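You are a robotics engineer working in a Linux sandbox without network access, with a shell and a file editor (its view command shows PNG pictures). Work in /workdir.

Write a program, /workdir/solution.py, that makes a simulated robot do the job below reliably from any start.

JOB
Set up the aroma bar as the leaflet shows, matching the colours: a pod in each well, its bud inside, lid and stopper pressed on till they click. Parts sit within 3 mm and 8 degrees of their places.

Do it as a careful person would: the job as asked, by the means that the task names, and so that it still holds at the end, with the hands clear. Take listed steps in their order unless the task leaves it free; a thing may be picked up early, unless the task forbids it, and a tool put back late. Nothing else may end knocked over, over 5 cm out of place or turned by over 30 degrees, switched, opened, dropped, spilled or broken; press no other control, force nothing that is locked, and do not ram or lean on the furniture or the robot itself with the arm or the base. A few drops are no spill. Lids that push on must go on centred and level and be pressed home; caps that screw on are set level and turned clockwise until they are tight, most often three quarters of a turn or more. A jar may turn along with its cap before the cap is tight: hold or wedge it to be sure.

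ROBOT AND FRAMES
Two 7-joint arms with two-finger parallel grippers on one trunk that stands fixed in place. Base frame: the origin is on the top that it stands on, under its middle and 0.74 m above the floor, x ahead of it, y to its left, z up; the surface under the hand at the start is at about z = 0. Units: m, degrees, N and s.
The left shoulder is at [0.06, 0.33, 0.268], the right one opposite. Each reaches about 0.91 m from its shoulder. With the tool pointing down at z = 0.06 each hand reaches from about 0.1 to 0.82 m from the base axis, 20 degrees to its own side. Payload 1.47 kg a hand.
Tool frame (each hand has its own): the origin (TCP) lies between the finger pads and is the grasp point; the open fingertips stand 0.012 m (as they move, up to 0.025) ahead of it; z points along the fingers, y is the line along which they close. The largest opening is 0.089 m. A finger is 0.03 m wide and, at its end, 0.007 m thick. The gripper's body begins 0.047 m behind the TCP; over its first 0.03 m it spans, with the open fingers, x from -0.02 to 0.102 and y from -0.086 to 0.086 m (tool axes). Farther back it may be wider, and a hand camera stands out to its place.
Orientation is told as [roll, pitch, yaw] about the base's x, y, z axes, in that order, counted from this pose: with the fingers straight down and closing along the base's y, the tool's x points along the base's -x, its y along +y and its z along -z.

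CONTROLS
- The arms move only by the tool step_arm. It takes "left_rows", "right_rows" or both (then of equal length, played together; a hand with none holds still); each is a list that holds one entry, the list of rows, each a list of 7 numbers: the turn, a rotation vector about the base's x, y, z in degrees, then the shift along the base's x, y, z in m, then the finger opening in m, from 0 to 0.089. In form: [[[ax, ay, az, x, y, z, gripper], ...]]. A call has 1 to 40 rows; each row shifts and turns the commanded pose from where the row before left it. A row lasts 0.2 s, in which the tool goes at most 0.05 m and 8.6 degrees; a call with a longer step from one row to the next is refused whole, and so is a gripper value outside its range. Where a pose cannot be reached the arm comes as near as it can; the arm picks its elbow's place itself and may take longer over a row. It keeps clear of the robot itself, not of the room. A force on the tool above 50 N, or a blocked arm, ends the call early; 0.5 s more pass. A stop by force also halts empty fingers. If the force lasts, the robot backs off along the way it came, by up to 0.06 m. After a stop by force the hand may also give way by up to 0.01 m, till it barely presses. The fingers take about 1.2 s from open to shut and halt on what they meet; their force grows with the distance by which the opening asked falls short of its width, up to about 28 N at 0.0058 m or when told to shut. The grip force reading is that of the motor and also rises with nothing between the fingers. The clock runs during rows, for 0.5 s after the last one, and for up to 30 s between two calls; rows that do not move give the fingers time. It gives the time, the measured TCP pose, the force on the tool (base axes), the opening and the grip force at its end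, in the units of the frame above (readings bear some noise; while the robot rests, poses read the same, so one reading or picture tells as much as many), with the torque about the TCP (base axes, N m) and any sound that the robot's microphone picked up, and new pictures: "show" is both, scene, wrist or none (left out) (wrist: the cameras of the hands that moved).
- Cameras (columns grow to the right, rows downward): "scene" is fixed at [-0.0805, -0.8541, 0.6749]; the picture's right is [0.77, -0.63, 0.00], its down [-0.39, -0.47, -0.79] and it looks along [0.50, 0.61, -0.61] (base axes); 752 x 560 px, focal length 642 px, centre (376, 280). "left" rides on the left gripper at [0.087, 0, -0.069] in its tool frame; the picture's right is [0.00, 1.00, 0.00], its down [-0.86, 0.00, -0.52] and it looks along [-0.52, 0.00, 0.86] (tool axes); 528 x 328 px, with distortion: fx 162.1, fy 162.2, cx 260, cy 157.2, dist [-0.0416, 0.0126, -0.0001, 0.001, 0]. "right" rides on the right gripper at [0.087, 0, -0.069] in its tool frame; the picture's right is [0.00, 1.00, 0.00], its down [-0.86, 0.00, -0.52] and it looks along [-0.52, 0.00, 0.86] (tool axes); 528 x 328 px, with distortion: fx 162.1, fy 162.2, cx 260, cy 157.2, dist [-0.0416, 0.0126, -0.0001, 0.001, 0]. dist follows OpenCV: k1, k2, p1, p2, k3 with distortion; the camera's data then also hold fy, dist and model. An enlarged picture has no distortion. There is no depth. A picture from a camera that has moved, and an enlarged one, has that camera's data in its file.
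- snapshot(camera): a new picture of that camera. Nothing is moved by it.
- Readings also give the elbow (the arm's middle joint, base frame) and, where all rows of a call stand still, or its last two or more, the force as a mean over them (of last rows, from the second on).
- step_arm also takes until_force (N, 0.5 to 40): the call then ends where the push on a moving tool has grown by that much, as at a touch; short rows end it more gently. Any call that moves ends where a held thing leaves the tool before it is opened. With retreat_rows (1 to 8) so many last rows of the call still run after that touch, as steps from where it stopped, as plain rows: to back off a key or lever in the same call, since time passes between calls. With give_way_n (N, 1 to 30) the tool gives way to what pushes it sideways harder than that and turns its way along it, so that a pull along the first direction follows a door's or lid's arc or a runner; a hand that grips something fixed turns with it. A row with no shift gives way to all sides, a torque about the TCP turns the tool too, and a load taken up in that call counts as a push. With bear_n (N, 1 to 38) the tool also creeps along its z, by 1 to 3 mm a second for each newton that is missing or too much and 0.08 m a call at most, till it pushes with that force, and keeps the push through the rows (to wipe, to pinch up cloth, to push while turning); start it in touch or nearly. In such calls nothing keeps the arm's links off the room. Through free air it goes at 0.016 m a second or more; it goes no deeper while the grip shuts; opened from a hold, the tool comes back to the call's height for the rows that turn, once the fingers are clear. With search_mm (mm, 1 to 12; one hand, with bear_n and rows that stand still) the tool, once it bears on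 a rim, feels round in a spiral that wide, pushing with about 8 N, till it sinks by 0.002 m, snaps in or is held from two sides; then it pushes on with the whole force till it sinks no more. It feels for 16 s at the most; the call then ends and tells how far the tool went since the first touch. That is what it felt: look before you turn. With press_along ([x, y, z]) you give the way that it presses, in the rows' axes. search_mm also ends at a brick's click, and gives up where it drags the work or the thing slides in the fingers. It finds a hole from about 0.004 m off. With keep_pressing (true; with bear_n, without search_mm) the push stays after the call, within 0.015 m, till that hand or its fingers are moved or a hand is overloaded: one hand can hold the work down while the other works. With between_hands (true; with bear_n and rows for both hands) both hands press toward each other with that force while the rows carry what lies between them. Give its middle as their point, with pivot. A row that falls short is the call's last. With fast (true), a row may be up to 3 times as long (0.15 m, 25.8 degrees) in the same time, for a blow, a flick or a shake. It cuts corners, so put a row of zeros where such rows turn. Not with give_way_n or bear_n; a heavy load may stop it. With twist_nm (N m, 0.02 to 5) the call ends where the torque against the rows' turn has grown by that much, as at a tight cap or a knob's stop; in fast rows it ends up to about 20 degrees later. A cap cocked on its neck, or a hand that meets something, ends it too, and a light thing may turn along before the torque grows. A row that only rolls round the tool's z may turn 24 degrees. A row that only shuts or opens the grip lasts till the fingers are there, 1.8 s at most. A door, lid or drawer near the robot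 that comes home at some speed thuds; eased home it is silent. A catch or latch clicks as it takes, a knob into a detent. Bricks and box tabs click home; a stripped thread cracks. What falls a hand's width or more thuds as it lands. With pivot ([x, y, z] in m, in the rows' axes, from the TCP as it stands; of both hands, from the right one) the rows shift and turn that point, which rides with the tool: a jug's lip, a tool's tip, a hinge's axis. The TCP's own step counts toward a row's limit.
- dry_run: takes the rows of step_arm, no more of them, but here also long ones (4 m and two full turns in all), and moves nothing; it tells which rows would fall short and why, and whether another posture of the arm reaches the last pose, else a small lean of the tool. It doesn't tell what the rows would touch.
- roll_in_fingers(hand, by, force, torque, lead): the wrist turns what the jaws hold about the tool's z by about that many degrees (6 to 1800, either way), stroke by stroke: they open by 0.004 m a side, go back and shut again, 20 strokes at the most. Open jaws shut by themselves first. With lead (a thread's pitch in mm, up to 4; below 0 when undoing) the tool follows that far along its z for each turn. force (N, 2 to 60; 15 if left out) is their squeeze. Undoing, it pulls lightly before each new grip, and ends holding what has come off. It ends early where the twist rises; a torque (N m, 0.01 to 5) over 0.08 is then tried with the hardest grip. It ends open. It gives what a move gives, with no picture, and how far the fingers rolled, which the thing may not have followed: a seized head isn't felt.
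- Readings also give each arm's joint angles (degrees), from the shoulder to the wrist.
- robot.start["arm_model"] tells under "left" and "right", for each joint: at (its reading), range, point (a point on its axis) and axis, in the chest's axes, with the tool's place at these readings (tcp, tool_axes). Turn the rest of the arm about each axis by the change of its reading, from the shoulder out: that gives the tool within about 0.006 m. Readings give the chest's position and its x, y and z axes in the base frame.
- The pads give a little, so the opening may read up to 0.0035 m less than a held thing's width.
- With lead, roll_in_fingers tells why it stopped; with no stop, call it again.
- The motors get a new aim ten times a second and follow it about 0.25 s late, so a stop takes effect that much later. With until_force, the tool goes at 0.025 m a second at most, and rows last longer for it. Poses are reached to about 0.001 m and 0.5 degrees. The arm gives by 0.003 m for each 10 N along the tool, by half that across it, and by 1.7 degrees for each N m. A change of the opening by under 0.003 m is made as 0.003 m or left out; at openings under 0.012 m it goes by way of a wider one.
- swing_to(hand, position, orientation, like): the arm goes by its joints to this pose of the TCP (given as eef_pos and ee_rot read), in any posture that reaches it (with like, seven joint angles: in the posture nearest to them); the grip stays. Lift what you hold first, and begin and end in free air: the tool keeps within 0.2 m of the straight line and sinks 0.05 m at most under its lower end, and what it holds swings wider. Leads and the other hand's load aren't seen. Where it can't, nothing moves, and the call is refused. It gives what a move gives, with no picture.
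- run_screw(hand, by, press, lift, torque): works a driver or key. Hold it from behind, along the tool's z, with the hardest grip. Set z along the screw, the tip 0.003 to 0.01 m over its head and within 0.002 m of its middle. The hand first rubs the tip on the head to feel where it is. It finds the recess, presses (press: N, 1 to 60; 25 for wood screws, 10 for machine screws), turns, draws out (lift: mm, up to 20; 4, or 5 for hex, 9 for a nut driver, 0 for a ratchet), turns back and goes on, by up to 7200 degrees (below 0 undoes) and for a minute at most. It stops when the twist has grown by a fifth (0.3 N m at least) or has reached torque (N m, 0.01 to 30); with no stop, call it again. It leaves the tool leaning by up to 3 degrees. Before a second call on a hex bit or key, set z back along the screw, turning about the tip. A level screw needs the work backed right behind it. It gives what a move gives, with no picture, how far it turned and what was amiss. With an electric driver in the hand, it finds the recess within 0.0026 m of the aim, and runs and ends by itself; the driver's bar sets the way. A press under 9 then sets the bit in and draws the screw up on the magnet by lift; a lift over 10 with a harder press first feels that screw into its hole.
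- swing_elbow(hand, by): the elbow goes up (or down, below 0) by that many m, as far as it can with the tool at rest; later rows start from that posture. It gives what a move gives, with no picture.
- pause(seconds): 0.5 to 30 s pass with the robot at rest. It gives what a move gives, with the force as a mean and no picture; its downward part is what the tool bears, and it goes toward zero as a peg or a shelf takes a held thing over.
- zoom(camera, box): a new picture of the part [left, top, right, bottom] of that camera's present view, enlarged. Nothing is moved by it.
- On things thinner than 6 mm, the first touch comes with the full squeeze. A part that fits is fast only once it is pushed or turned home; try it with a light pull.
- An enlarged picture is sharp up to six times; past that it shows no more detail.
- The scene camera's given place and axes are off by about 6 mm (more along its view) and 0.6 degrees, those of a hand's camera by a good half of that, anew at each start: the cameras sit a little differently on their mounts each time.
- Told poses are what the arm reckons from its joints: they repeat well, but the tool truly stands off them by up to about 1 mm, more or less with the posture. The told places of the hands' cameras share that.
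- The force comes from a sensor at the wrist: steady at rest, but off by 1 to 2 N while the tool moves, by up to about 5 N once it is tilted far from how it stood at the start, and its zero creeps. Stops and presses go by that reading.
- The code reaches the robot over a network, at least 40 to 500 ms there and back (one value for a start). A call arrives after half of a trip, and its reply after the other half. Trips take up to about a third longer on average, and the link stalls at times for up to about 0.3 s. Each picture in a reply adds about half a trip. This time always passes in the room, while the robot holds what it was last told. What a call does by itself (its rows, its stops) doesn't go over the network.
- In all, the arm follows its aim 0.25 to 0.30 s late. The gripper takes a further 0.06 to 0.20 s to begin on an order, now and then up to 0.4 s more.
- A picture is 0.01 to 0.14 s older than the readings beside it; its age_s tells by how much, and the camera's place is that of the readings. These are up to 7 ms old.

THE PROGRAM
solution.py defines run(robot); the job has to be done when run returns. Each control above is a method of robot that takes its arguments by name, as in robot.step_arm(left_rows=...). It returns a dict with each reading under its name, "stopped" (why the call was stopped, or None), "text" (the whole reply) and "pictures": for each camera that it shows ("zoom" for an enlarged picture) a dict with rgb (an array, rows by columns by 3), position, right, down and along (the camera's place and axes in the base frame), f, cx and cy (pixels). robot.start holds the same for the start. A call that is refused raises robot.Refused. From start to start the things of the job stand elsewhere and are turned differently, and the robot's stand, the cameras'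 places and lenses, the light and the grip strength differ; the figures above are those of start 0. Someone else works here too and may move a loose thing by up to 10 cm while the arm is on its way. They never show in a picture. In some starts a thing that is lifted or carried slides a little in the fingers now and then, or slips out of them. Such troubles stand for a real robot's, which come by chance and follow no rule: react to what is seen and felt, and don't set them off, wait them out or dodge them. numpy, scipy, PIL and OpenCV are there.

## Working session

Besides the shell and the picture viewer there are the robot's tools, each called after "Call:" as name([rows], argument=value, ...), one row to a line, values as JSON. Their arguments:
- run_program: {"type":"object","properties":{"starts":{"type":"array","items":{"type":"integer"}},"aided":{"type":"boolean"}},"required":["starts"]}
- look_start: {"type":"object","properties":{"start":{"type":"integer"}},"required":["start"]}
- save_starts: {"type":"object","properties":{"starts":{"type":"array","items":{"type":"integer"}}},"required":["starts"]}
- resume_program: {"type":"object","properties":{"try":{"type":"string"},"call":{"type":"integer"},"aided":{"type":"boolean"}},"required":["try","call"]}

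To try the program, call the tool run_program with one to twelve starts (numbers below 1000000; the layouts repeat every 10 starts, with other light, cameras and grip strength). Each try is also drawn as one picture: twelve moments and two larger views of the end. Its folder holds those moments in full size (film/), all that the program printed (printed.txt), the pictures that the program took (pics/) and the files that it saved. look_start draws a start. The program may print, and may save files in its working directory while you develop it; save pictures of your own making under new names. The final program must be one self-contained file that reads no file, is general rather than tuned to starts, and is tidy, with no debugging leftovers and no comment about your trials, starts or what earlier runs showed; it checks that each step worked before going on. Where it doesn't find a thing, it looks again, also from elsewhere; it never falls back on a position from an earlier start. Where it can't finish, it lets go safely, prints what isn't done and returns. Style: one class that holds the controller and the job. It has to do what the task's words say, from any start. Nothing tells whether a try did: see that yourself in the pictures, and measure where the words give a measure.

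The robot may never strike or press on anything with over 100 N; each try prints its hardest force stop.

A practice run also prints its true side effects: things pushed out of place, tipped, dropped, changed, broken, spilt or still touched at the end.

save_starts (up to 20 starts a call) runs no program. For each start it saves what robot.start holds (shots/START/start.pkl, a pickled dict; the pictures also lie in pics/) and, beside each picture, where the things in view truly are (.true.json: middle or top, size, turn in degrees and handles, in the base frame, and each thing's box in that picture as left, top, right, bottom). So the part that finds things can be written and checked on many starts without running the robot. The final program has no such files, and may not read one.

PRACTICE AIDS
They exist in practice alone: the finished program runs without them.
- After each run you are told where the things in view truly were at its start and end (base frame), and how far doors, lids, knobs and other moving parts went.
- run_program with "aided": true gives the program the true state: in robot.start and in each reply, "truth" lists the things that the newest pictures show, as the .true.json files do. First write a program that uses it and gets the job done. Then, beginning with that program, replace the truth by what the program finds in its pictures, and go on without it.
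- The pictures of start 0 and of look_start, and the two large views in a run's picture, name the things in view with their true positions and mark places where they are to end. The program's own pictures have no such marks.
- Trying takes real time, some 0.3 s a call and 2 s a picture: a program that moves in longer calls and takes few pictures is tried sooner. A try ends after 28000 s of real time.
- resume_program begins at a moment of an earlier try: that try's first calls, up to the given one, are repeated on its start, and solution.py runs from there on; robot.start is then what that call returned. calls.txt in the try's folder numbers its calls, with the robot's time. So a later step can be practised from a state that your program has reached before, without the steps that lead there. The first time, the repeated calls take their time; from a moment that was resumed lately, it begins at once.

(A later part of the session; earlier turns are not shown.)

Call:
run_program(starts=[130,133,137], aided=true)

```text
start 130: the program ran to its end; ended at 918 s after 685 calls; force stops 0; side effects: none; picture: runs/048_start130/film.png
truly, at the start (base frame, m): aroma plinth middle [0.259, -0.128, 0.014], turned -50.0 degrees; sample bud middle [0.463, -0.154, 0.014], turned -7.0 degrees; aroma pod middle [0.579, 0.163, 0.024], turned 42.0 degrees; sample bud middle [0.457, -0.04, 0.014], turned 5.0 degrees; aroma pod middle [0.483, 0.161, 0.024], turned 82.0 degrees; sample bud middle [0.46, -0.097, 0.014], turned 17.0 degrees; pod lid middle [0.259, -0.542, 0.007], turned 14.0 degrees; pod stopper middle [0.28, -0.424, 0.011], turned 68.0 degrees; pod lid middle [0.322, -0.348, 0.007], turned 71.0 degrees; pod stopper middle [0.483, -0.553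, 0.011], turned 145.0 degrees; pod lid middle [0.449, -0.453, 0.007], turned -104.0 degrees; pod stopper middle [0.446, -0.234, 0.011], turned 177.0 degrees; leaflet middle [0.641, -0.158, 0.133], turned -93.0 degrees; sample dish middle [0.459, -0.097, 0.006], turned -87.0 degrees; flower tin middle [0.69, 0.21, 0.023], turned -118.0 degrees
truly, at the end (base frame, m): aroma plinth middle [0.259, -0.127, 0.014], turned -50.0 degrees; aroma pod middle [0.208, -0.046, 0.042], turned -90.0 degrees; sample bud middle [0.204, -0.045, 0.044], turned -134.0 degrees; aroma pod middle [0.269, -0.119, 0.042], turned 41.0 degrees; sample bud middle [0.269, -0.119, 0.044], turned -117.0 degrees; aroma pod middle [0.33, -0.194, 0.042], turned 83.0 degrees; sample bud middle [0.331, -0.192, 0.044], turned 28.0 degrees; pod lid middle [0.208, -0.046, 0.067], turned -76.0 degrees; pod stopper middle [0.208, -0.046, 0.078], turned 175.0 degrees; pod lid middle [0.269, -0.119, 0.067], turned 131.0 degrees; pod stopper middle [0.269, -0.119, 0.078], turned 160.0 degrees; pod lid middle [0.33, -0.194, 0.067], turned -89.0 degrees; pod stopper middle [0.33, -0.194, 0.078], turned 63.0 degrees
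The aroma bar is set up.

start 133: the program ran to its end; ended at 781 s after 532 calls; force stops 0; side effects: none; picture: runs/048_start133/film.png
truly, at the start (base frame, m): aroma plinth middle [0.248, -0.205, 0.014], turned 75.0 degrees; aroma pod middle [0.189, -0.001, 0.024], turned 105.0 degrees; sample bud middle [0.378, -0.021, 0.014], turned 31.0 degrees; aroma pod middle [0.09, 0.105, 0.024], turned 149.0 degrees; sample bud middle [0.304, 0.065, 0.014], turned 43.0 degrees; aroma pod middle [0.336, 0.215, 0.024], turned -77.0 degrees; sample bud middle [0.341, 0.022, 0.014], turned 55.0 degrees; pod lid middle [0.566, -0.501, 0.007], turned -120.0 degrees; pod stopper middle [0.757, -0.366, 0.011], turned 103.0 degrees; pod lid middle [0.766, -0.186, 0.007], turned -140.0 degrees; pod stopper middle [0.431, -0.077, 0.011], turned 165.0 degrees; pod lid middle [0.416, -0.366, 0.007], turned -153.0 degrees; pod stopper middle [0.564, -0.401, 0.011], turned 29.0 degrees; leaflet middle [0.593, 0.042, 0.133], turned -45.0 degrees; sample dish middle [0.34, 0.021, 0.006], turned -49.0 degrees; stopper block middle [0.545, -0.184, 0.008], turned -45.0 degrees
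truly, at the end (base frame, m): aroma plinth middle [0.248, -0.205, 0.014], turned 75.0 degrees; aroma pod middle [0.212, -0.293, 0.042], turned 45.0 degrees; sample bud middle [0.212, -0.299, 0.044], turned -7.0 degrees; aroma pod middle [0.237, -0.202, 0.042], turned 148.0 degrees; sample bud middle [0.234, -0.203, 0.044], turned -83.0 degrees; aroma pod middle [0.262, -0.11, 0.042], turned -123.0 degrees; sample bud middle [0.259, -0.114, 0.044], turned -22.0 degrees; pod lid middle [0.212, -0.293, 0.067], turned -151.0 degrees; pod stopper middle [0.212, -0.293, 0.078], turned -12.0 degrees; pod lid middle [0.237, -0.202, 0.067], turned -35.0 degrees; pod stopper middle [0.237, -0.202, 0.078], turned 165.0 degrees; pod lid middle [0.262, -0.11, 0.067], turned -109.0 degrees; pod stopper middle [0.262, -0.11, 0.078], turned 134.0 degrees
The aroma bar is set up.

start 137: the program ran to its end; ended at 715 s after 536 calls; force stops 0; side effects: none; picture: runs/048_start137/film.png
truly, at the start (base frame, m): aroma plinth middle [0.349, 0.359, 0.014], turned 51.0 degrees; aroma pod middle [0.683, 0.385, 0.024], turned -48.0 degrees; sample bud middle [0.397, 0.141, 0.014], turned -52.0 degrees; aroma pod middle [0.505, 0.329, 0.024], turned -147.0 degrees; sample bud middle [0.474, 0.225, 0.014], turned -40.0 degrees; aroma pod middle [0.567, 0.507, 0.024], turned -54.0 degrees; sample bud middle [0.436, 0.183, 0.014], turned -28.0 degrees; pod lid middle [0.091, 0.114, 0.007], turned -177.0 degrees; pod stopper middle [0.386, 0.04, 0.011], turned -125.0 degrees; pod lid middle [0.24, -0.155, 0.007], turned 44.0 degrees; pod stopper middle [0.243, 0.175, 0.011], turned 131.0 degrees; pod lid middle [0.354, -0.094, 0.007], turned -96.0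 degrees; pod stopper middle [0.394, 0.256, 0.011], turned -81.0 degrees; leaflet middle [0.593, 0.062, 0.133], turned -133.0 degrees; sample dish middle [0.435, 0.184, 0.006], turned -132.0 degrees; stopper block middle [0.311, 0.021, 0.008], turned -135.0 degrees
truly, at the end (base frame, m): aroma plinth middle [0.349, 0.359, 0.014], turned 51.0 degrees; aroma pod middle [0.281, 0.293, 0.042], turned -123.0 degrees; sample bud middle [0.277, 0.294, 0.044], turned -93.0 degrees; aroma pod middle [0.341, 0.366, 0.042], turned -110.0 degrees; sample bud middle [0.34, 0.37, 0.044], turned -18.0 degrees; aroma pod middle [0.401, 0.441, 0.042], turned -84.0 degrees; sample bud middle [0.402, 0.44, 0.044], turned -15.0 degrees; pod lid middle [0.281, 0.293, 0.067], turned 124.0 degrees; pod stopper middle [0.281, 0.293, 0.078], turned 40.0 degrees; pod lid middle [0.341, 0.366, 0.067], turned 44.0 degrees; pod stopper middle [0.341, 0.366, 0.078], turned 131.0 degrees; pod lid middle [0.401, 0.441, 0.067], turned -33.0 degrees; pod stopper middle [0.401, 0.441, 0.078], turned -22.0 degrees
The aroma bar is set up.
```

```bash
cd /workdir && cp core.py solution.py && wc -l solution.py && diff core.py core_v9.py && echo same && sed -n 1,330p solution.py
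```

```text
1665 solution.py
same
"""Sets up the aroma bar: pods into the wells, then buds, lids and stoppers, colour by colour.

Everything is found in the hand cameras' pictures. Each part is looked at, moved and looked at
again until it is seen in its place; lids and stoppers must also have been heard to click.
Units: m, degrees, N. A part's pose is its middle and its axis of symmetry.
"""
import re
from contextlib import suppress
from itertools import combinations, cycle, product
from types import SimpleNamespace as Record

import cv2
import numpy as np
from scipy.ndimage import gaussian_filter
from scipy.spatial.transform import Rotation

HANDS = {"left": 1, "right": -1}
UP = np.array([0.0, 0.0, 1.0])
TOOL_DOWN = np.diag([-1.0, 1.0, -1.0])
YAWS = np.arange(0.0, 360.0, 15.0)
FULL_OPENING = 0.089
FINGER_HALF_WIDTH = 0.015
HIGH = 0.38  # a height at which the hands pass over everything
JOINT_SPREAD = np.array([20] * 6 + [50])  # how far postures may differ and still count as alike
TABLE = np.array([(0.4, 0.0), (0.5, 0.7)])  # middle and half sizes of the area that is searched
# Poses for waiting and for looking the table over: bearing from the shoulder, reach and pitch.
PARKED = (70, 0.42, 0)
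LOOKOUTS = ((-80, 0.36, 0), (-50, 0.46, 0), (-22, 0.32, 0), (-12, 0.56, 10), (15, 0.52, 5), (32, 0.32, 0), PARKED)

# The plinth: where each colour's well lies along it, and the heights of its top and of a pod's rim.
WELLS = {"green": -0.095, "orange": 0.0, "violet": 0.095}
WELL_Y, LABEL_Y, LABEL_HALF = 0.012, -0.040, (0.036, 0.012)
PLINTH_TOP, POD_RIM = 0.028, 0.066
BUD_ROOM = 0.0572  # a bud that is seen to reach higher would be squashed by the lid
BUD_GRIP, BUD_FORCE = 0.021, 0.35  # the opening that holds a whole bud without denting it, and the least force of that

# Half sizes of the flat things; the leaflet's half width, the length of its face and its lean.
SLABS = {"plinth": (0.150, 0.058, 0.014), "block": (0.070, 0.025, 0.008), "dish": (0.100, 0.040, 0.0055)}
DISH_FLOOR = 0.004
LEAFLET_HALF, LEAFLET_FACE, LEAFLET_LEAN = 0.21, 0.297, 27.0

# The parts, in the leaflet's order. outline: (radius, height) profiles of the coloured pieces;
# wall: the stretch of the axis where the pads can hold; tilt and seat: the axis's angle from the
# vertical and the middle's height when in place; reach: how far the fingertips may then stand
# below the middle; proud: the most that it stands above its seat once it has found its way in.
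KINDS = {
    "pod": Record(radius=0.028, half=0.024, wall=(-0.022, 0.016), tilt=0, seat=0.042, reach=0.008, proud=0.0085,
                  outline=[[(0.0265, -0.024), (0.028, -0.0225), (0.028, -0.009)]]),
    "bud": Record(radius=0.010, half=0.018, wall=(-0.010, 0.010), tilt=90, seat=0.043, reach=0.007, proud=0.003,
                  outline=[[(0.003, -0.018), (0.008, -0.011), (0.008, 0.011), (0.003, 0.018)]]),
    "lid": Record(radius=0.029, half=0.007, wall=(-0.007, 0.0055), tilt=0, seat=0.067, reach=0.005, proud=0.004,
                  outline=[[(0.029, -0.007), (0.029, 0.0055), (0.0275, 0.007)]]),
    "stopper": Record(radius=0.010, half=0.0105, wall=(-0.0035, 0.0085), tilt=0, seat=0.0775, reach=0.003, proud=0.004,
                      outline=[[(0.010, -0.0035), (0.010, 0.0085), (0.008, 0.0105)],
                               [(0.0045, -0.0105), (0.0055, -0.009), (0.0055, -0.0035)]]),
}
POD_GLASS, POD_BORE = [(0.028, -0.009), (0.028, 0.017), (0.026, 0.024)], 0.0225
# From the middle of a pod in its well: the well's floor, and what shows of the pod's coloured foot.
WELL_FLOOR, SUNK_FOOT = [(0.027, -0.022)], [(0.0285, -0.0145), (0.028, -0.009)]
LID_WINDOW, LID_UNDERSIDE = 0.0205, -0.001
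CLICKING = ("lid", "stopper")
LOOK_ALIKES = {"pod": "lid", "lid": "pod", "bud": "stopper", "stopper": "bud"}

# Hue, its half width and the weight of the saturation for each colour layer of a picture.
HUES = {"green": (98, 28, 0.9), "orange": (12, 17, 0.8), "violet": (268, 36, 1.0), "wood": (37, 11, 0.8),
        "green bud": (84, 24, 0.9), "orange bud": (27, 9, 0.7), "violet bud": (278, 34, 1.0)}
# How far to each side of an expected outline its edge is sought, round by round.
SPANS = (0.006, 0.004, 0.002, 0.0015)


class AromaBar:
    """The controller and the job."""

    def __init__(self, robot):
        self.robot = robot
        self.troubles = (RuntimeError, robot.Refused, np.linalg.LinAlgError, cv2.error)
        self.state = dict(robot.start)
        self.arms, self.lenses = {}, {}
        for hand in HANDS:
            arm = {key: np.array(value, float) for key, value in robot.start["arm_model"][hand].items()}
            for key in ("point", "tcp"):
                arm[key] = arm[key] + robot.start["chest position"]
            self.arms[hand] = Record(**arm)
            picture = robot.start["pictures"][hand]
            tcp, frame = self.tool_pose(hand)
            self.lenses[hand] = Record(
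                place=frame.T @ (picture["position"] - tcp), axes=frame.T @ self.picture_axes(picture),
                f=picture["f"], middle=np.array([picture["cx"], picture["cy"]]),
                size=np.array(picture["rgb"].shape[1::-1]), radial=picture.get("dist", (0, 0))[:2])
        self.parked = {hand: self.parked_solids(hand) for hand in HANDS}
        self.mount_error = {hand: np.zeros(6) for hand in HANDS}
        self.gains = {hand: np.ones(3, np.float32) for hand in HANDS}
        self.calibrated = set()
        self.aim = {hand: self.tool_pose(hand)[0] for hand in HANDS}
        self.opening = {hand: FULL_OPENING for hand in HANDS}
        self.hand = None
        self.held = None
        self.clicked = False
        self.shunned = {hand: [] for hand in HANDS}
        self.trail = {hand: [] for hand in HANDS}
        self.sidesteps = cycle((0, 8, 4))
        self.flats = {}
        self.clutter = []
        self.table = None
        self.labels = {colour: Record(kind="label", colour=colour, layer=colour) for colour in WELLS}
        self.wells = {colour: Record(kind="well", colour=colour, layer=colour, shape=Record(outline=[WELL_FLOOR]))
                      for colour in WELLS}
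        self.parts = [Record(kind=kind, colour=colour, shape=shape, name=f"{colour} {kind}",
                             layer=f"{colour} bud" if kind == "bud" else colour,
                             pose=None, leads=[], missed_at=[], handled=False, placed=False)
                      for kind, shape in KINDS.items() for colour in WELLS]

    # ---------------------------------------------------------------- geometry

    @staticmethod
    def turn(axis, degrees):
        """Rotation matrix (or a stack of them) about a unit axis."""
        return Rotation.from_rotvec(np.multiply.outer(np.radians(degrees), axis)).as_matrix()

    @staticmethod
    def unit(vector):
        return vector / np.maximum(np.linalg.norm(vector, axis=-1, keepdims=True), 1e-12)

    @staticmethod
    def apart(one, other):
        """Distance between two points, as seen from above."""
        return np.hypot(*(one[:2] - other[:2]))

    @staticmethod
    def tilt_of(axis):
        return np.degrees(np.arccos(np.clip(axis[..., 2], -1, 1)))

    @staticmethod
    def heading_of(vector):
        return np.degrees(np.arctan2(vector[..., 1], vector[..., 0]))

    @staticmethod
    def tip_length(opening):
        """How far the fingertips stand ahead of the TCP; the linkage swings them along an arc."""
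        return np.sqrt(0.0547 ** 2 - (0.035 - (FULL_OPENING - opening) / 2) ** 2) - 0.030

    @staticmethod
    def rings(profile, count=40):
        """Points of the circles (radius, height) about the z axis."""
        angle = np.linspace(0, 2 * np.pi, count, endpoint=False)
        return np.vstack([np.c_[r * np.cos(angle), r * np.sin(angle), np.full(count, z)] for r, z in profile])

    def axis_of(self, heading, tilt):
        return self.turn(UP, heading) @ self.turn([0, 1, 0], tilt) @ UP

    def frame_of(self, axis):
        """A frame whose z is this axis and whose y is level."""
        return self.turn(UP, self.heading_of(axis)) @ self.turn([0, 1, 0], self.tilt_of(axis))

    def tool_frame(self, yaw, pitch=0.0):
        """The tool pointing down, pitched about its closing line (above 0 lifts the camera)."""
        return self.turn(UP, yaw) @ TOOL_DOWN @ self.turn([0, 1, 0], pitch)

    def rest_height(self, part, axis):
        """Height of a part's middle over what it lies on."""
        shape = part.shape
        if part.kind in CLICKING:
            profile = sum(shape.outline, [])
        else:
            profile = [(shape.radius, -shape.half), (shape.radius, shape.half)]
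        return max(r * np.hypot(*axis[:2]) - z * axis[2] for r, z in profile)

    def on_flat(self, name, local):
        """A point given in the frame of the plinth, dish, block or leaflet, in the base frame."""
        x, y, yaw = self.flats[name]
        return self.turn(UP, yaw) @ np.asarray(local, float) + [x, y, 0]

    def in_flat(self, name, point):
        x, y, yaw = self.flats[name]
        return (point - [x, y, 0]) @ self.turn(UP, yaw)

    def is_at_plinth(self, point):
        return (np.abs(self.in_flat("plinth", point)) < SLABS["plinth"])[:2].all()

    def seat_of(self, part):
        """The pose that a part is to end in."""
        centre = self.on_flat("plinth", [WELLS[part.colour], WELL_Y, part.shape.seat])
        return Record(centre=centre, axis=self.axis_of(self.flats["plinth"][2], part.shape.tilt))

    def sibling(self, part, kind):
        """The part of this kind that has the same colour."""
        return next(other for other in self.parts if (other.kind, other.colour) == (kind, part.colour))

    # ---------------------------------------------------------------- the arms and the room

    def chain(self, hand, joints):
        """Points and axes of the joints, TCP and tool frame for each row of joint angles."""
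        arm = self.arms[hand]
        frame, shift = np.tile(np.eye(3), (len(joints), 1, 1)), np.zeros((len(joints), 3))
        points, axes = [], []
        for point, axis, angles in zip(arm.point, arm.axis, (joints - arm.at).T):
            points.append(frame @ point + shift)
            axes.append(frame @ axis)
            frame = frame @ self.turn(axis, angles)
            shift = points[-1] - frame @ point
        return np.stack(points, 1), np.stack(axes, 1), frame @ arm.tcp + shift, frame @ arm.tool_axes.T

    def postures(self, hand, tcps, frames):
        """Elbow-up joint angles for tool poses, and how awkward each is (infinite: out of reach)."""
        arm = self.arms[hand]
        joints = np.tile([0.0, 0.0, 0.0, 115.0, 0.0, 65.0, 0.0], (len(tcps), 1))
        joints[:, 0] = self.heading_of(tcps - 0.25 * frames[:, :, 2] - arm.point[0]) * arm.axis[0, 2]
        free = [0, 1, 3, 4, 5]
        for _ in range(16):
            points, axes, tcp, frame = self.chain(hand, joints)
            along = frame[:, :, 2]
            slopes = np.concatenate([np.cross(axes, tcp[:, None] - points),
                                     0.3 * np.cross(axes, along[:, None])], 2)[:, free]
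            miss = np.concatenate([tcps - tcp, 0.3 * (frames[:, :, 2] - along)], 1)
            if np.abs(miss).max() < 1e-4:
                break
            step = np.linalg.solve(slopes @ slopes.transpose(0, 2, 1) + 1e-4 * np.eye(5),
                                   slopes @ miss[..., None])[..., 0]
            joints[:, free] += np.degrees(step / np.maximum(1, np.abs(step).max(1, keepdims=True) / 0.35))
        now, wanted = frame[:, :, 0], frames[:, :, 0]
        joints[:, 6] = np.degrees(np.arctan2((np.cross(now, wanted) * axes[:, 6]).sum(1), (now * wanted).sum(1)))
        room = np.minimum(joints - arm.range[:, 0], arm.range[:, 1] - joints).min(1) - 3
        room = np.minimum(room, np.minimum(joints[:, 3] - 45, joints[:, 5] - 12))
        reached = (np.linalg.norm(miss, axis=1) < 0.001) & (room > 0)
        return joints, np.where(reached, np.maximum(0, 1 - room / 10), np.inf)

    def arm_balls(self, hand, joints):
        """Balls (middles, radii) that cover the links from the shoulder to the wrist."""
        points, axes, _, _ = self.chain(hand, joints)
        shoulder, elbow, wrist = points[:, 1], points[:, 3], points[:, 5]
        upper = self.unit(points[:, 2] - shoulder)
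        fore = axes[:, 4] * np.sign(((elbow - wrist) * axes[:, 4]).sum(1, keepdims=True))
        middles = [shoulder + 0.07 * axes[:, 1] + s * upper for s in (0.0, 0.06, 0.12)]
        middles += [shoulder + s * upper for s in (0.14, 0.21, 0.28)]
        middles += [elbow + s * axes[:, 3] for s in (-0.06, 0.0, 0.06)]
        middles += [wrist + s * axes[:, 5] + t * fore for s in (-0.055, 0.0, 0.055) for t in (0.0, 0.07)]
        middles += [wrist + s * fore for s in (0.14, 0.21)]
        return np.stack(middles, 1), np.array([0.055] * 9 + [0.048] * 8)

    def hand_balls(self, opening):
        """Balls (x, y, z, radius) in the tool frame that cover the fingers, gripper and camera."""
        tip, pad = self.tip_length(opening), opening / 2
        side = [(x, pad + 0.0035, tip - 0.0045, 0.005) for x in (-0.011, -0.004, 0.004, 0.011)]
        side += [(x, pad + 0.0035, tip - back, 0.005) for x in (-0.011, 0.011) for back in (0.012, 0.021, 0.03)]
        side += [(0, pad + 0.006, tip - back, 0.009) for back in (0.018, 0.03)]
        side += [(x, pad + 0.007, tip - 0.045, 0.011) for x in (-0.008, 0.008)]
        side += [(0, pad + 0.022, tip - 0.06, 0.016), (0, pad + 0.032, tip - 0.075, 0.016),
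                 (0, 0.028, -0.07, 0.03), (0, 0.018, -0.1, 0.04)]
        body = [(0, 0, z, 0.05) for z in (-0.14, -0.18, -0.22, -0.255)]
        body += [(0, 0, -0.07, 0.03), (-0.043, 0, -0.105, 0.028), (0.06, 0, -0.105, 0.02), (0.094, 0, -0.08, 0.029)]
        return np.array(side + [(x, -y, z, r) for x, y, z, r in side] + body)

    def part_balls(self, part, pose):
        """Balls (x, y, z, radius) that cover a part."""
        radius, half = part.shape.radius - 0.005, part.shape.half - 0.005
        middles = self.rings([(radius, -half), (radius, half)], 10) @ self.frame_of(pose.axis).T + pose.centre
        return np.c_[middles, np.full(len(middles), 0.007)]

    def known_poses(self, without=None):
        """Each part that has been seen, with its pose."""
        return [(part, self.seat_of(part) if part.placed else part.pose)
                for part in self.parts if part.pose and part is not without]

    def solids(self, without=None):
        """The things on the table as (middle, frame, half sizes); two half sizes mean a cylinder."""
        found = [(np.append(spot, 0.024), np.eye(3), (0.036, 0.024)) for spot in self.clutter]
        for name, (_, _, yaw) in self.flats.items():
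            frame = self.turn(UP, yaw)
            if name == "leaflet":
                lean = self.turn([1, 0, 0], 90 - LEAFLET_LEAN)
                middle = self.on_flat(name, lean @ [0, LEAFLET_FACE / 2, -0.05])
                found.append((middle, frame @ lean, (LEAFLET_HALF + 0.005, LEAFLET_FACE / 2 + 0.01, 0.055)))
            elif name == "dish":
                x, y, z = SLABS[name]
                found.append((self.on_flat(name, [0, 0, 0]), frame, (x, y, DISH_FLOOR)))
                for side in (-1, 1):
                    found.append((self.on_flat(name, [side * (x - 0.003), 0, z]), frame, (0.003, y, z)))
                    found.append((self.on_flat(name, [0, side * (y - 0.003), z]), frame, (x, 0.003, z)))
            else:
                found.append((self.on_flat(name, [0, 0, SLABS[name][2]]), frame, SLABS[name]))
        return found + [(pose.centre, self.frame_of(pose.axis), (part.shape.radius, part.shape.half))
                        for part, pose in self.known_poses(without)]

    def robot_solids(self):
        """The trunk's foot, plate and mast, and the arms' columns."""
        level, mast = np.eye(3), self.turn([0, 1, 0], -15)
        found = [(np.array([-0.005, 0, 0.04]), level, (0.055, 0.04)),
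                 (np.array([-0.02, 0, 0.088]), level, (0.095, 0.028, 0.011)),
                 (0.1 * UP + 0.4 * mast[:, 2], mast, (0.025, 0.4))]
        for arm in self.arms.values():
            x, y, _ = arm.point[0]
            found += [(np.array([x, y, 0.16]), level, (0.055, 0.16)), (np.array([x, y, 0]), level, (0.066, 0.012))]
        return found

    def parked_solids(self, hand):
        """The room that an arm needs while it is parked, with a margin that is widest round its shoulder."""
        tcp, frame = self.outward_pose(hand, *PARKED)
        (middles,), radii = self.arm_balls(hand, self.postures(hand, tcp[None], frame[None])[0])
        found = [(middle, (radius, 0.8 * radius)) for middle, radius in zip(middles, radii + 0.04)]
        found += [(self.arms[hand].point[0] * [1, 1, 0.5], (0.1, 0.18)), (middles[3] - 0.06 * UP, (0.13, 0.1))]
        return [(middle, np.eye(3), half) for middle, half in found]

    @staticmethod
    def distance(points, solids):
        """Distance from each point to the nearest solid, below 0 inside it."""
        nearest = np.full(points.shape[:-1], np.inf)
        for middle, frame, half in solids:
            local = np.abs((points - middle) @ frame)
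            if len(half) == 2:
                local = np.stack([np.hypot(local[..., 0], local[..., 1]), local[..., 2]], -1)
            over = local - half
            nearest = np.minimum(nearest, np.linalg.norm(np.maximum(over, 0), axis=-1) + np.minimum(over.max(-1), 0))
        return nearest

    def clearance(self, hand, joints, tcps, frames, balls, without=None):
        """The least gap between the arm, with these balls at its tool, and everything else.

        The robot keeps well away from itself, so its own parts count with a margin.
        """
        things = self.solids(without) + next(self.parked[other] for other in HANDS if other != hand)
        tool, sizes = tcps[:, None] + balls[:, :3] @ frames.transpose(0, 2, 1), balls[:, 3]
        body = sizes > 0.012
        links, radii = self.arm_balls(hand, joints)
        to_shoulder = np.linalg.norm(tool[:, :, None] - links[:, None, :6], axis=3) - radii[:6]
        return np.concatenate([self.distance(tool, things) - sizes,
                               self.distance(tool, self.robot_solids()) - sizes - 0.015 * body,
                               to_shoulder.min(2) - sizes - 0.035,
                               (tool[..., 2] - sizes)[:, sizes > 0.01],
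                               self.distance(links, things + self.robot_solids()[:3]) - radii,
                               links[..., 2] - radii], 1).min(1)
```

Call:
run_program(starts=[140,141,142,143,144,145,146,147,148,149])

```text
start 140: the program ran to its end; ended at 838 s after 555 calls; force stops 0; side effects: none; picture: runs/049_start140/film.png
truly, at the start (base frame, m): aroma plinth middle [0.259, -0.128, 0.014], turned -50.0 degrees; sample bud middle [0.463, -0.155, 0.014], turned -7.0 degrees; aroma pod middle [0.579, 0.162, 0.024], turned 42.0 degrees; sample bud middle [0.457, -0.041, 0.014], turned 5.0 degrees; aroma pod middle [0.483, 0.161, 0.024], turned 82.0 degrees; sample bud middle [0.46, -0.097, 0.014], turned 17.0 degrees; pod lid middle [0.259, -0.542, 0.007], turned 14.0 degrees; pod stopper middle [0.28, -0.424, 0.011], turned 68.0 degrees; pod lid middle [0.322, -0.348, 0.007], turned 71.0 degrees; pod stopper middle [0.483, -0.553, 0.011], turned 145.0 degrees; pod lid middle [0.449, -0.453, 0.007], turned -104.0 degrees; pod stopper middle [0.446, -0.235, 0.011], turned 177.0 degrees; stopper block middle [0.455, -0.315, 0.008], turned -90.0 degrees; sample dish middle [0.459, -0.098, 0.006], turned -87.0 degrees; leaflet middle [0.641, -0.158, 0.133], turned -93.0 degrees; flower tin middle [0.69, 0.21, 0.023], turned -118.0 degrees
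truly, at the end (base frame, m): aroma plinth middle [0.259, -0.128, 0.014], turned -50.0 degrees; aroma pod middle [0.208, -0.046, 0.042], turned -91.0 degrees; sample bud middle [0.21, -0.048, 0.044], turned -8.0 degrees; aroma pod middle [0.268, -0.12, 0.042], turned 41.0 degrees; sample bud middle [0.271, -0.12, 0.044], turned 4.0 degrees; aroma pod middle [0.33, -0.192, 0.042], turned 11.0 degrees; sample bud middle [0.331, -0.191, 0.044], turned -14.0 degrees; pod lid middle [0.208, -0.046, 0.067], turned 27.0 degrees; pod lid middle [0.268, -0.12, 0.067], turned 131.0 degrees; pod stopper middle [0.268, -0.12, 0.078], turned -80.0 degrees; pod lid middle [0.33, -0.192, 0.067], turned -54.0 degrees; pod stopper middle [0.33, -0.192, 0.078], turned 124.0 degrees
The violet pod: it slipped out of the fingers.
The aroma bar is set up.

start 141: the program ran to its end; ended at 1005 s after 697 calls; force stops 0; side effects: none; picture: runs/049_start141/film.png
truly, at the start (base frame, m): aroma plinth middle [0.269, 0.285, 0.014], turned 42.0 degrees; aroma pod middle [0.729, 0.257, 0.024], turned -127.0 degrees; sample bud middle [0.444, 0.147, 0.014], turned -55.0 degrees; aroma pod middle [0.665, 0.399, 0.024], turned -102.0 degrees; sample bud middle [0.525, 0.227, 0.014], turned -43.0 degrees; aroma pod middle [0.438, 0.281, 0.024], turned -45.0 degrees; sample bud middle [0.485, 0.187, 0.014], turned -31.0 degrees; pod lid middle [0.194, 0.043, 0.007], turned -59.0 degrees; pod stopper middle [0.328, 0.127, 0.011], turned 152.0 degrees; pod lid middle [0.069, -0.116, 0.007], turned 71.0 degrees; pod stopper middle [0.122, 0.141, 0.011], turned 10.0 degrees; pod lid middle [0.193, -0.167, 0.007], turned 165.0 degrees; pod stopper middle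 [0.235, 0.107, 0.011], turned 66.0 degrees; leaflet middle [0.563, 0.004, 0.133], turned -136.0 degrees; stopper block middle [0.311, 0.021, 0.008], turned -135.0 degrees; sample dish middle [0.484, 0.187, 0.006], turned -135.0 degrees
truly, at the end (base frame, m): aroma plinth middle [0.269, 0.285, 0.014], turned 42.0 degrees; aroma pod middle [0.191, 0.23, 0.042], turned 129.0 degrees; sample bud middle [0.195, 0.229, 0.044], turned -118.0 degrees; aroma pod middle [0.261, 0.293, 0.042], turned -101.0 degrees; sample bud middle [0.264, 0.294, 0.044], turned -164.0 degrees; aroma pod middle [0.332, 0.357, 0.042], turned -2.0 degrees; sample bud middle [0.331, 0.354, 0.044], turned -81.0 degrees; pod lid middle [0.191, 0.23, 0.067], turned -134.0 degrees; pod stopper middle [0.191, 0.23, 0.078], turned -133.0 degrees; pod lid middle [0.261, 0.293, 0.067], turned 66.0 degrees; pod stopper middle [0.261, 0.293, 0.078], turned 11.0 degrees; pod lid middle [0.332, 0.357, 0.067], turned -44.0 degrees; pod stopper middle [0.332, 0.357, 0.078], turned 112.0 degrees
The violet bud: it is no longer where it was seen.
The violet bud: the fingers met something.
The aroma bar is set up.

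start 142: the program ran to its end; ended at 683 s after 470 calls; force stops 0; side effects: none; picture: runs/049_start142/film.png
truly, at the start (base frame, m): aroma plinth middle [0.284, -0.254, 0.014], turned 102.0 degrees; aroma pod middle [0.092, -0.146, 0.024], turned -145.0 degrees; sample bud middle [0.421, -0.075, 0.014], turned 42.0 degrees; aroma pod middle [0.293, 0.17, 0.024], turned -67.0 degrees; sample bud middle [0.331, -0.004, 0.014], turned 54.0 degrees; aroma pod middle [0.179, 0.088, 0.024], turned 101.0 degrees; sample bud middle [0.376, -0.04, 0.014], turned 66.0 degrees; pod lid middle [0.666, -0.517, 0.007], turned 82.0 degrees; pod stopper middle [0.466, -0.382, 0.011], turned -137.0 degrees; pod lid middle [0.594, -0.357, 0.007], turned 140.0 degrees; pod stopper middle [0.551, -0.286, 0.011], turned 112.0 degrees; pod lid middle [0.779, -0.249, 0.007], turned 17.0 degrees; pod stopper middle [0.607, -0.165, 0.011], turned 2.0 degrees; leaflet middle [0.601, 0.033, 0.133], turned -45.0 degrees; stopper block middle [0.545, -0.184, 0.008], turned -45.0 degrees; sample dish middle [0.376, -0.04, 0.006], turned -38.0 degrees
truly, at the end (base frame, m): aroma plinth middle [0.284, -0.254, 0.014], turned 102.0 degrees; aroma pod middle [0.294, -0.349, 0.042], turned -145.0 degrees; sample bud middle [0.295, -0.351, 0.044], turned 14.0 degrees; aroma pod middle [0.274, -0.256, 0.042], turned -172.0 degrees; sample bud middle [0.277, -0.256, 0.044], turned 25.0 degrees; aroma pod middle [0.253, -0.163, 0.042], turned 41.0 degrees; sample bud middle [0.25, -0.164, 0.044], turned 122.0 degrees; pod lid middle [0.294, -0.349, 0.067], turned 172.0 degrees; pod stopper middle [0.294, -0.349, 0.078], turned -91.0 degrees; pod lid middle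 [0.274, -0.256, 0.067], turned 125.0 degrees; pod stopper middle [0.274, -0.256, 0.078], turned 67.0 degrees; pod lid middle [0.253, -0.163, 0.067], turned 137.0 degrees; pod stopper middle [0.253, -0.163, 0.078], turned 18.0 degrees
The aroma bar is set up.

start 143: the program ran to its end; ended at 1016 s after 716 calls; force stops 0; side effects: none; picture: runs/049_start143/film.png
truly, at the start (base frame, m): aroma plinth middle [0.248, -0.205, 0.014], turned 75.0 degrees; aroma pod middle [0.189, -0.001, 0.024], turned 105.0 degrees; sample bud middle [0.378, -0.021, 0.014], turned 31.0 degrees; sample bud middle [0.304, 0.065, 0.014], turned 43.0 degrees; aroma pod middle [0.336, 0.215, 0.024], turned -77.0 degrees; sample bud middle [0.341, 0.022, 0.014], turned 55.0 degrees; pod lid middle [0.566, -0.501, 0.007], turned -120.0 degrees; pod stopper middle [0.757, -0.366, 0.011], turned 103.0 degrees; pod lid middle [0.766, -0.186, 0.007], turned -140.0 degrees; pod stopper middle [0.431, -0.077, 0.011], turned 165.0 degrees; pod lid middle [0.416, -0.366, 0.007], turned -153.0 degrees; pod stopper middle [0.564, -0.401, 0.011], turned 29.0 degrees; leaflet middle [0.593, 0.042, 0.133], turned -45.0 degrees; sample dish middle [0.34, 0.021, 0.006], turned -49.0 degrees; stopper block middle [0.545, -0.184, 0.008], turned -45.0 degrees; flower tin middle [0.339, 0.354, 0.023], turned -73.0 degrees
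truly, at the end (base frame, m): aroma plinth middle [0.248, -0.205, 0.014], turned 75.0 degrees; aroma pod middle [0.212, -0.293, 0.042], turned -2.0 degrees; sample bud middle [0.217, -0.29, 0.044], turned -61.0 degrees; aroma pod middle [0.237, -0.202, 0.042], turned 149.0 degrees; sample bud middle [0.232, -0.206, 0.044], turned -53.0 degrees; aroma pod middle [0.262, -0.11, 0.042], turned -32.0 degrees; sample bud middle [0.259, -0.108, 0.044], turned 30.0 degrees; pod lid middle [0.212, -0.293, 0.067], turned 136.0 degrees; pod stopper middle [0.212, -0.294, 0.079], turned -92.0 degrees; pod lid middle [0.237, -0.202, 0.067], turned 69.0 degrees; pod stopper middle [0.237, -0.202, 0.078], turned 122.0 degrees; pod lid middle [0.262, -0.11, 0.067], turned -96.0 degrees; pod stopper middle [0.262, -0.11, 0.078], turned 28.0 degrees; vape box middle [0.007, 0.658, 0.011], turned -11.0 degrees
The green lid: it slipped out of the fingers.
The green stopper: it is no longer where it was seen.
The green stopper: it is no longer where it was seen.
The green stopper: it is no longer where it was seen.
The green stopper: it is no longer where it was seen.
The green stopper: it is no longer where it was seen.
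The green stopper: it is no longer where it was seen.
The green stopper: it is no longer where it was seen.
The green stopper: it is no longer where it was seen.
The green stopper: it is no longer where it was seen.
The green stopper: it is no longer where it was seen.
Not done: green stopper.

start 144: the program ran to its end; ended at 862 s after 542 calls; force stops 0; side effects: none; picture: runs/049_start144/film.png
truly, at the start (base frame, m): aroma plinth middle [0.307, -0.314, 0.014], turned 28.0 degrees; aroma pod middle [0.194, -0.02, 0.024], turned 56.0 degrees; sample bud middle [0.404, -0.075, 0.014], turned 28.0 degrees; aroma pod middle [0.188, -0.194, 0.024], turned 175.0 degrees; sample bud middle [0.333, 0.015, 0.014], turned 40.0 degrees; aroma pod middle [0.28, 0.126, 0.024], turned -60.0 degrees; sample bud middle [0.369, -0.03, 0.014], turned 52.0 degrees; pod lid middle [0.72, -0.304, 0.007], turned -152.0 degrees; pod stopper middle [0.461, -0.192, 0.011], turned -30.0 degrees; pod lid middle [0.492, -0.369, 0.007], turned -45.0 degrees; pod stopper middle [0.522, -0.248, 0.011], turned -173.0 degrees; pod lid middle [0.627, -0.387, 0.007], turned -24.0 degrees; pod stopper middle [0.562, -0.358, 0.011], turned -73.0 degrees; sample dish middle [0.368, -0.03, 0.006], turned -52.0 degrees; leaflet middle [0.596, 0.024, 0.133], turned -49.0 degrees; stopper block middle [0.545, -0.184, 0.008], turned -45.0 degrees
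truly, at the end (base frame, m): aroma plinth middle [0.307, -0.314, 0.014], turned 28.0 degrees; aroma pod middle [0.218, -0.348, 0.042], turned -63.0 degrees; sample bud middle [0.22, -0.347, 0.044], turned -39.0 degrees; aroma pod middle [0.302, -0.303, 0.042], turned 175.0 degrees; sample bud middle [0.299, -0.302, 0.044], turned -64.0 degrees; aroma pod middle [0.387, -0.259, 0.042], turned -85.0 degrees; sample bud middle [0.385, -0.262, 0.043], turned -118.0 degrees; pod lid middle [0.218, -0.348, 0.067], turned -78.0 degrees; pod stopper middle [0.218, -0.348, 0.078], turned -59.0 degrees; pod lid middle [0.302, -0.303, 0.067], turned 0.0 degrees; pod stopper middle [0.302, -0.303, 0.078], turned -74.0 degrees; pod lid middle [0.387, -0.259, 0.067], turned -25.0 degrees; pod stopper middle [0.387, -0.259, 0.078], turned -87.0 degrees; vape box middle [0.007, 0.658, 0.011], turned -11.0 degrees
The orange stopper: it slipped out of the fingers.
The aroma bar is set up.

start 145: the program ran to its end; ended at 749 s after 516 calls; force stops 0; side effects: none; picture: runs/049_start145/film.png
truly, at the start (base frame, m): aroma plinth middle [0.295, 0.126, 0.014], turned -139.0 degrees; aroma pod middle [0.482, 0.363, 0.024], turned -97.0 degrees; sample bud middle [0.426, 0.03, 0.014], turned -53.0 degrees; aroma pod middle [0.702, 0.239, 0.024], turned -129.0 degrees; sample bud middle [0.503, 0.114, 0.014], turned -41.0 degrees; aroma pod middle [0.593, 0.248, 0.024], turned -38.0 degrees; sample bud middle [0.465, 0.072, 0.014], turned -29.0 degrees; pod lid middle [-0.01, -0.111, 0.007], turned 158.0 degrees; pod stopper middle [0.166, 0.144, 0.011], turned -117.0 degrees; pod lid middle [0.151, -0.107, 0.007], turned 44.0 degrees; pod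 stopper middle [0.178, -0.022, 0.011], turned -157.0 degrees; pod lid middle [0.225, -0.214, 0.007], turned -40.0 degrees; pod stopper middle [0.168, -0.181, 0.011], turned 72.0 degrees; leaflet middle [0.575, -0.057, 0.133], turned -133.0 degrees; sample dish middle [0.464, 0.072, 0.006], turned -133.0 degrees; stopper block middle [0.311, -0.049, 0.008], turned -135.0 degrees
truly, at the end (base frame, m): aroma plinth middle [0.295, 0.126, 0.014], turned -139.0 degrees; aroma pod middle [0.375, 0.179, 0.042], turned -156.0 degrees; sample bud middle [0.371, 0.181, 0.044], turned -67.0 degrees; aroma pod middle [0.302, 0.117, 0.042], turned 122.0 degrees; sample bud middle [0.305, 0.117, 0.044], turned -69.0 degrees; aroma pod middle [0.23, 0.055, 0.042], turned -37.0 degrees; sample bud middle [0.234, 0.055, 0.044], turned -35.0 degrees; pod lid middle [0.375, 0.179, 0.067], turned 126.0 degrees; pod stopper middle [0.375, 0.179, 0.078], turned -118.0 degrees; pod lid middle [0.302, 0.117, 0.067], turned 106.0 degrees; pod stopper middle [0.302, 0.117, 0.078], turned 159.0 degrees; pod lid middle [0.23, 0.055, 0.067], turned -54.0 degrees; pod stopper middle [0.23, 0.055, 0.078], turned 42.0 degrees
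The aroma bar is set up.

start 146: the program ran to its end; ended at 855 s after 504 calls; force stops 0; side effects: none; picture: runs/049_start146/film.png
truly, at the start (base frame, m): aroma plinth middle [0.334, -0.322, 0.014], turned 100.0 degrees; aroma pod middle [0.076, -0.086, 0.024], turned 78.0 degrees; sample bud middle [0.362, -0.036, 0.014], turned 47.0 degrees; aroma pod middle [0.217, 0.134, 0.024], turned -174.0 degrees; sample bud middle [0.267, 0.027, 0.014], turned 59.0 degrees; aroma pod middle [0.208, -0.137, 0.024], turned -71.0 degrees; sample bud middle [0.314, -0.005, 0.014], turned 71.0 degrees; pod lid middle [0.613, -0.447, 0.007], turned 33.0 degrees; pod stopper middle [0.475, -0.457, 0.011], turned 41.0 degrees; pod lid middle [0.753, -0.338, 0.007], turned -113.0 degrees; pod stopper middle [0.468, -0.068, 0.011], turned -2.0 degrees; pod lid middle [0.648, -0.247, 0.007], turned 42.0 degrees; pod stopper middle [0.531, -0.249, 0.011], turned 35.0 degrees; leaflet middle [0.6, 0.029, 0.133], turned -47.0 degrees; sample dish middle [0.314, -0.005, 0.006], turned -33.0 degrees; stopper block middle [0.545, -0.184, 0.008], turned -45.0 degrees
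truly, at the end (base frame, m): aroma plinth middle [0.334, -0.322, 0.014], turned 100.0 degrees; aroma pod middle [0.339, -0.418, 0.042], turned 17.0 degrees; sample bud middle [0.337, -0.416, 0.044], turned -155.0 degrees; aroma pod middle [0.323, -0.324, 0.042], turned 124.0 degrees; sample bud middle [0.323, -0.328, 0.044], turned 30.0 degrees; aroma pod middle [0.308, -0.23, 0.042], turned -103.0 degrees; sample bud middle [0.313, -0.233, 0.043], turned 66.0 degrees; pod lid middle [0.339, -0.418, 0.067], turned 77.0 degrees; pod stopper middle [0.339, -0.418, 0.078], turned 70.0 degrees; pod lid middle [0.323, -0.324, 0.067], turned -56.0 degrees; pod stopper middle [0.323, -0.324, 0.078], turned 2.0 degrees; pod lid middle [0.308, -0.23, 0.067], turned -4.0 degrees; pod stopper middle [0.308, -0.23, 0.078], turned 80.0 degrees; vape box middle [0.007, 0.658, 0.011], turned -11.0 degrees
The aroma bar is set up.

start 147: the program ran to its end; ended at 768 s after 564 calls; force stops 0; side effects: none; picture: runs/049_start147/film.png
truly, at the start (base frame, m): aroma plinth middle [0.349, 0.359, 0.014], turned 51.0 degrees; aroma pod middle [0.683, 0.385, 0.024], turned -48.0 degrees; sample bud middle [0.397, 0.141, 0.014], turned -52.0 degrees; aroma pod middle [0.505, 0.329, 0.024], turned -147.0 degrees; sample bud middle [0.474, 0.225, 0.014], turned -40.0 degrees; aroma pod middle [0.567, 0.507, 0.024], turned -54.0 degrees; sample bud middle [0.436, 0.183, 0.014], turned -28.0 degrees; pod lid middle [0.091, 0.114, 0.007], turned -177.0 degrees; pod stopper middle [0.386, 0.04, 0.011], turned -125.0 degrees; pod lid middle [0.24, -0.155, 0.007], turned 44.0 degrees; pod stopper middle [0.243, 0.175, 0.011], turned 131.0 degrees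; pod lid middle [0.354, -0.094, 0.007], turned -96.0 degrees; pod stopper middle [0.394, 0.256, 0.011], turned -81.0 degrees; leaflet middle [0.593, 0.062, 0.133], turned -133.0 degrees; stopper block middle [0.311, 0.021, 0.008], turned -135.0 degrees; sample dish middle [0.435, 0.184, 0.006], turned -132.0 degrees
truly, at the end (base frame, m): aroma plinth middle [0.349, 0.359, 0.014], turned 51.0 degrees; aroma pod middle [0.281, 0.293, 0.042], turned -123.0 degrees; sample bud middle [0.281, 0.296, 0.044], turned -7.0 degrees; aroma pod middle [0.341, 0.366, 0.042], turned -161.0 degrees; sample bud middle [0.342, 0.369, 0.044], turned 4.0 degrees; aroma pod middle [0.401, 0.44, 0.042], turned -85.0 degrees; sample bud middle [0.402, 0.442, 0.044], turned 31.0 degrees; pod lid middle [0.281, 0.293, 0.067], turned 124.0 degrees; pod stopper middle [0.281, 0.293, 0.078], turned 101.0 degrees; pod lid middle [0.341, 0.366, 0.067], turned -166.0 degrees; pod stopper middle [0.341, 0.366, 0.078], turned 55.0 degrees; pod lid middle [0.401, 0.44, 0.067], turned 25.0 degrees; pod stopper middle [0.401, 0.44, 0.078], turned -22.0 degrees
The orange stopper: it is no longer where it was seen.
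The aroma bar is set up.

start 148: the program ran to its end; ended at 1017 s after 640 calls; force stops 0; side effects: none; picture: runs/049_start148/film.png
truly, at the start (base frame, m): aroma plinth middle [0.253, -0.114, 0.014], turned -54.0 degrees; aroma pod middle [0.092, 0.039, 0.024], turned -36.0 degrees; sample bud middle [0.317, 0.035, 0.014], turned 33.0 degrees; aroma pod middle [0.331, 0.277, 0.024], turned 97.0 degrees; sample bud middle [0.239, 0.118, 0.014], turned 45.0 degrees; aroma pod middle [0.097, 0.199, 0.024], turned 148.0 degrees; sample bud middle [0.278, 0.077, 0.014], turned 57.0 degrees; pod lid middle [0.536, -0.396, 0.007], turned 159.0 degrees; pod stopper middle [0.409, -0.011, 0.011], turned 71.0 degrees; pod lid middle [0.43, -0.252, 0.007], turned -35.0 degrees; pod stopper middle [0.498, -0.299, 0.011], turned -12.0 degrees; pod lid middle [0.604, -0.283, 0.007], turned 139.0 degrees; pod stopper middle [0.328, -0.393, 0.011], turned 162.0 degrees; leaflet middle [0.534, 0.062, 0.133], turned -43.0 degrees; sample dish middle [0.277, 0.076, 0.006], turned -47.0 degrees; stopper block middle [0.474, -0.113, 0.008], turned -45.0 degrees
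truly, at the end (base frame, m): aroma plinth middle [0.187, -0.126, 0.014], turned -54.0 degrees; aroma pod middle [0.141, -0.041, 0.042], turned -141.0 degrees; sample bud middle [0.136, -0.043, 0.044], turned -87.0 degrees; aroma pod middle [0.197, -0.119, 0.042], turned 162.0 degrees; sample bud middle [0.197, -0.12, 0.044], turned -40.0 degrees; aroma pod middle [0.253, -0.196, 0.042], turned -122.0 degrees; sample bud middle [0.255, -0.191, 0.044], turned -23.0 degrees; pod lid middle [0.141, -0.041, 0.067], turned 173.0 degrees; pod stopper middle [0.141, -0.041, 0.078], turned 101.0 degrees; pod lid middle [0.197, -0.119, 0.067], turned -20.0 degrees; pod stopper middle [0.197, -0.119, 0.078], turned 93.0 degrees; pod lid middle [0.253, -0.196, 0.067], turned 109.0 degrees; pod stopper middle [0.253, -0.196, 0.078], turned 162.0 degrees; flower tin middle [0.184, 0.481, 0.023], turned -80.0 degrees
The green pod: the fingers met something.
The green pod: the fingers met something.
The green pod: the fingers met something.
The green pod: the fingers met something.
The green pod: the fingers met something.
The green pod: it is no longer where it was seen.
The aroma bar is set up.

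start 149: the program ran to its end; ended at 634 s after 493 calls; force stops 0; side effects: none; picture: runs/049_start149/film.png
truly, at the start (base frame, m): aroma plinth middle [0.348, -0.217, 0.014], turned -34.0 degrees; aroma pod middle [0.123, -0.058, 0.024], turned -156.0 degrees; sample bud middle [0.443, -0.096, 0.014], turned 26.0 degrees; aroma pod middle [0.305, 0.099, 0.024], turned -133.0 degrees; sample bud middle [0.375, -0.004, 0.014], turned 38.0 degrees; aroma pod middle [0.188, 0.042, 0.024], turned -47.0 degrees; sample bud middle [0.409, -0.05, 0.014], turned 50.0 degrees; pod lid middle [0.74, -0.398, 0.007], turned -9.0 degrees; pod stopper middle [0.515, -0.404, 0.011], turned 151.0 degrees; pod lid middle [0.538, -0.318, 0.007], turned -45.0 degrees; pod stopper middle [0.446, -0.411, 0.011], turned -101.0 degrees; pod lid middle [0.638, -0.335, 0.007], turned -159.0 degrees; pod stopper middle [0.499, -0.207, 0.011], turned 160.0 degrees; leaflet middle [0.583, 0.052, 0.133], turned -47.0 degrees; sample dish middle [0.409, -0.05, 0.006], turned -54.0 degrees; stopper block middle [0.545, -0.184, 0.008], turned -45.0 degrees
truly, at the end (base frame, m): aroma plinth middle [0.348, -0.217, 0.014], turned -34.0 degrees; aroma pod middle [0.277, -0.154, 0.042], turned -157.0 degrees; sample bud middle [0.277, -0.154, 0.044], turned 35.0 degrees; aroma pod middle [0.356, -0.207, 0.042], turned 167.0 degrees; sample bud middle [0.361, -0.213, 0.044], turned 39.0 degrees; aroma pod middle [0.434, -0.261, 0.042], turned -151.0 degrees; sample bud middle [0.433, -0.259, 0.044], turned 33.0 degrees; pod lid middle [0.277, -0.154, 0.067], turned 111.0 degrees; pod stopper middle [0.277, -0.154, 0.078], turned -179.0 degrees; pod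 lid middle [0.356, -0.207, 0.067], turned 0.0 degrees; pod stopper middle [0.356, -0.207, 0.078], turned -41.0 degrees; pod lid middle [0.434, -0.261, 0.067], turned -113.0 degrees; pod stopper middle [0.434, -0.261, 0.078], turned 160.0 degrees
The aroma bar is set up.
```

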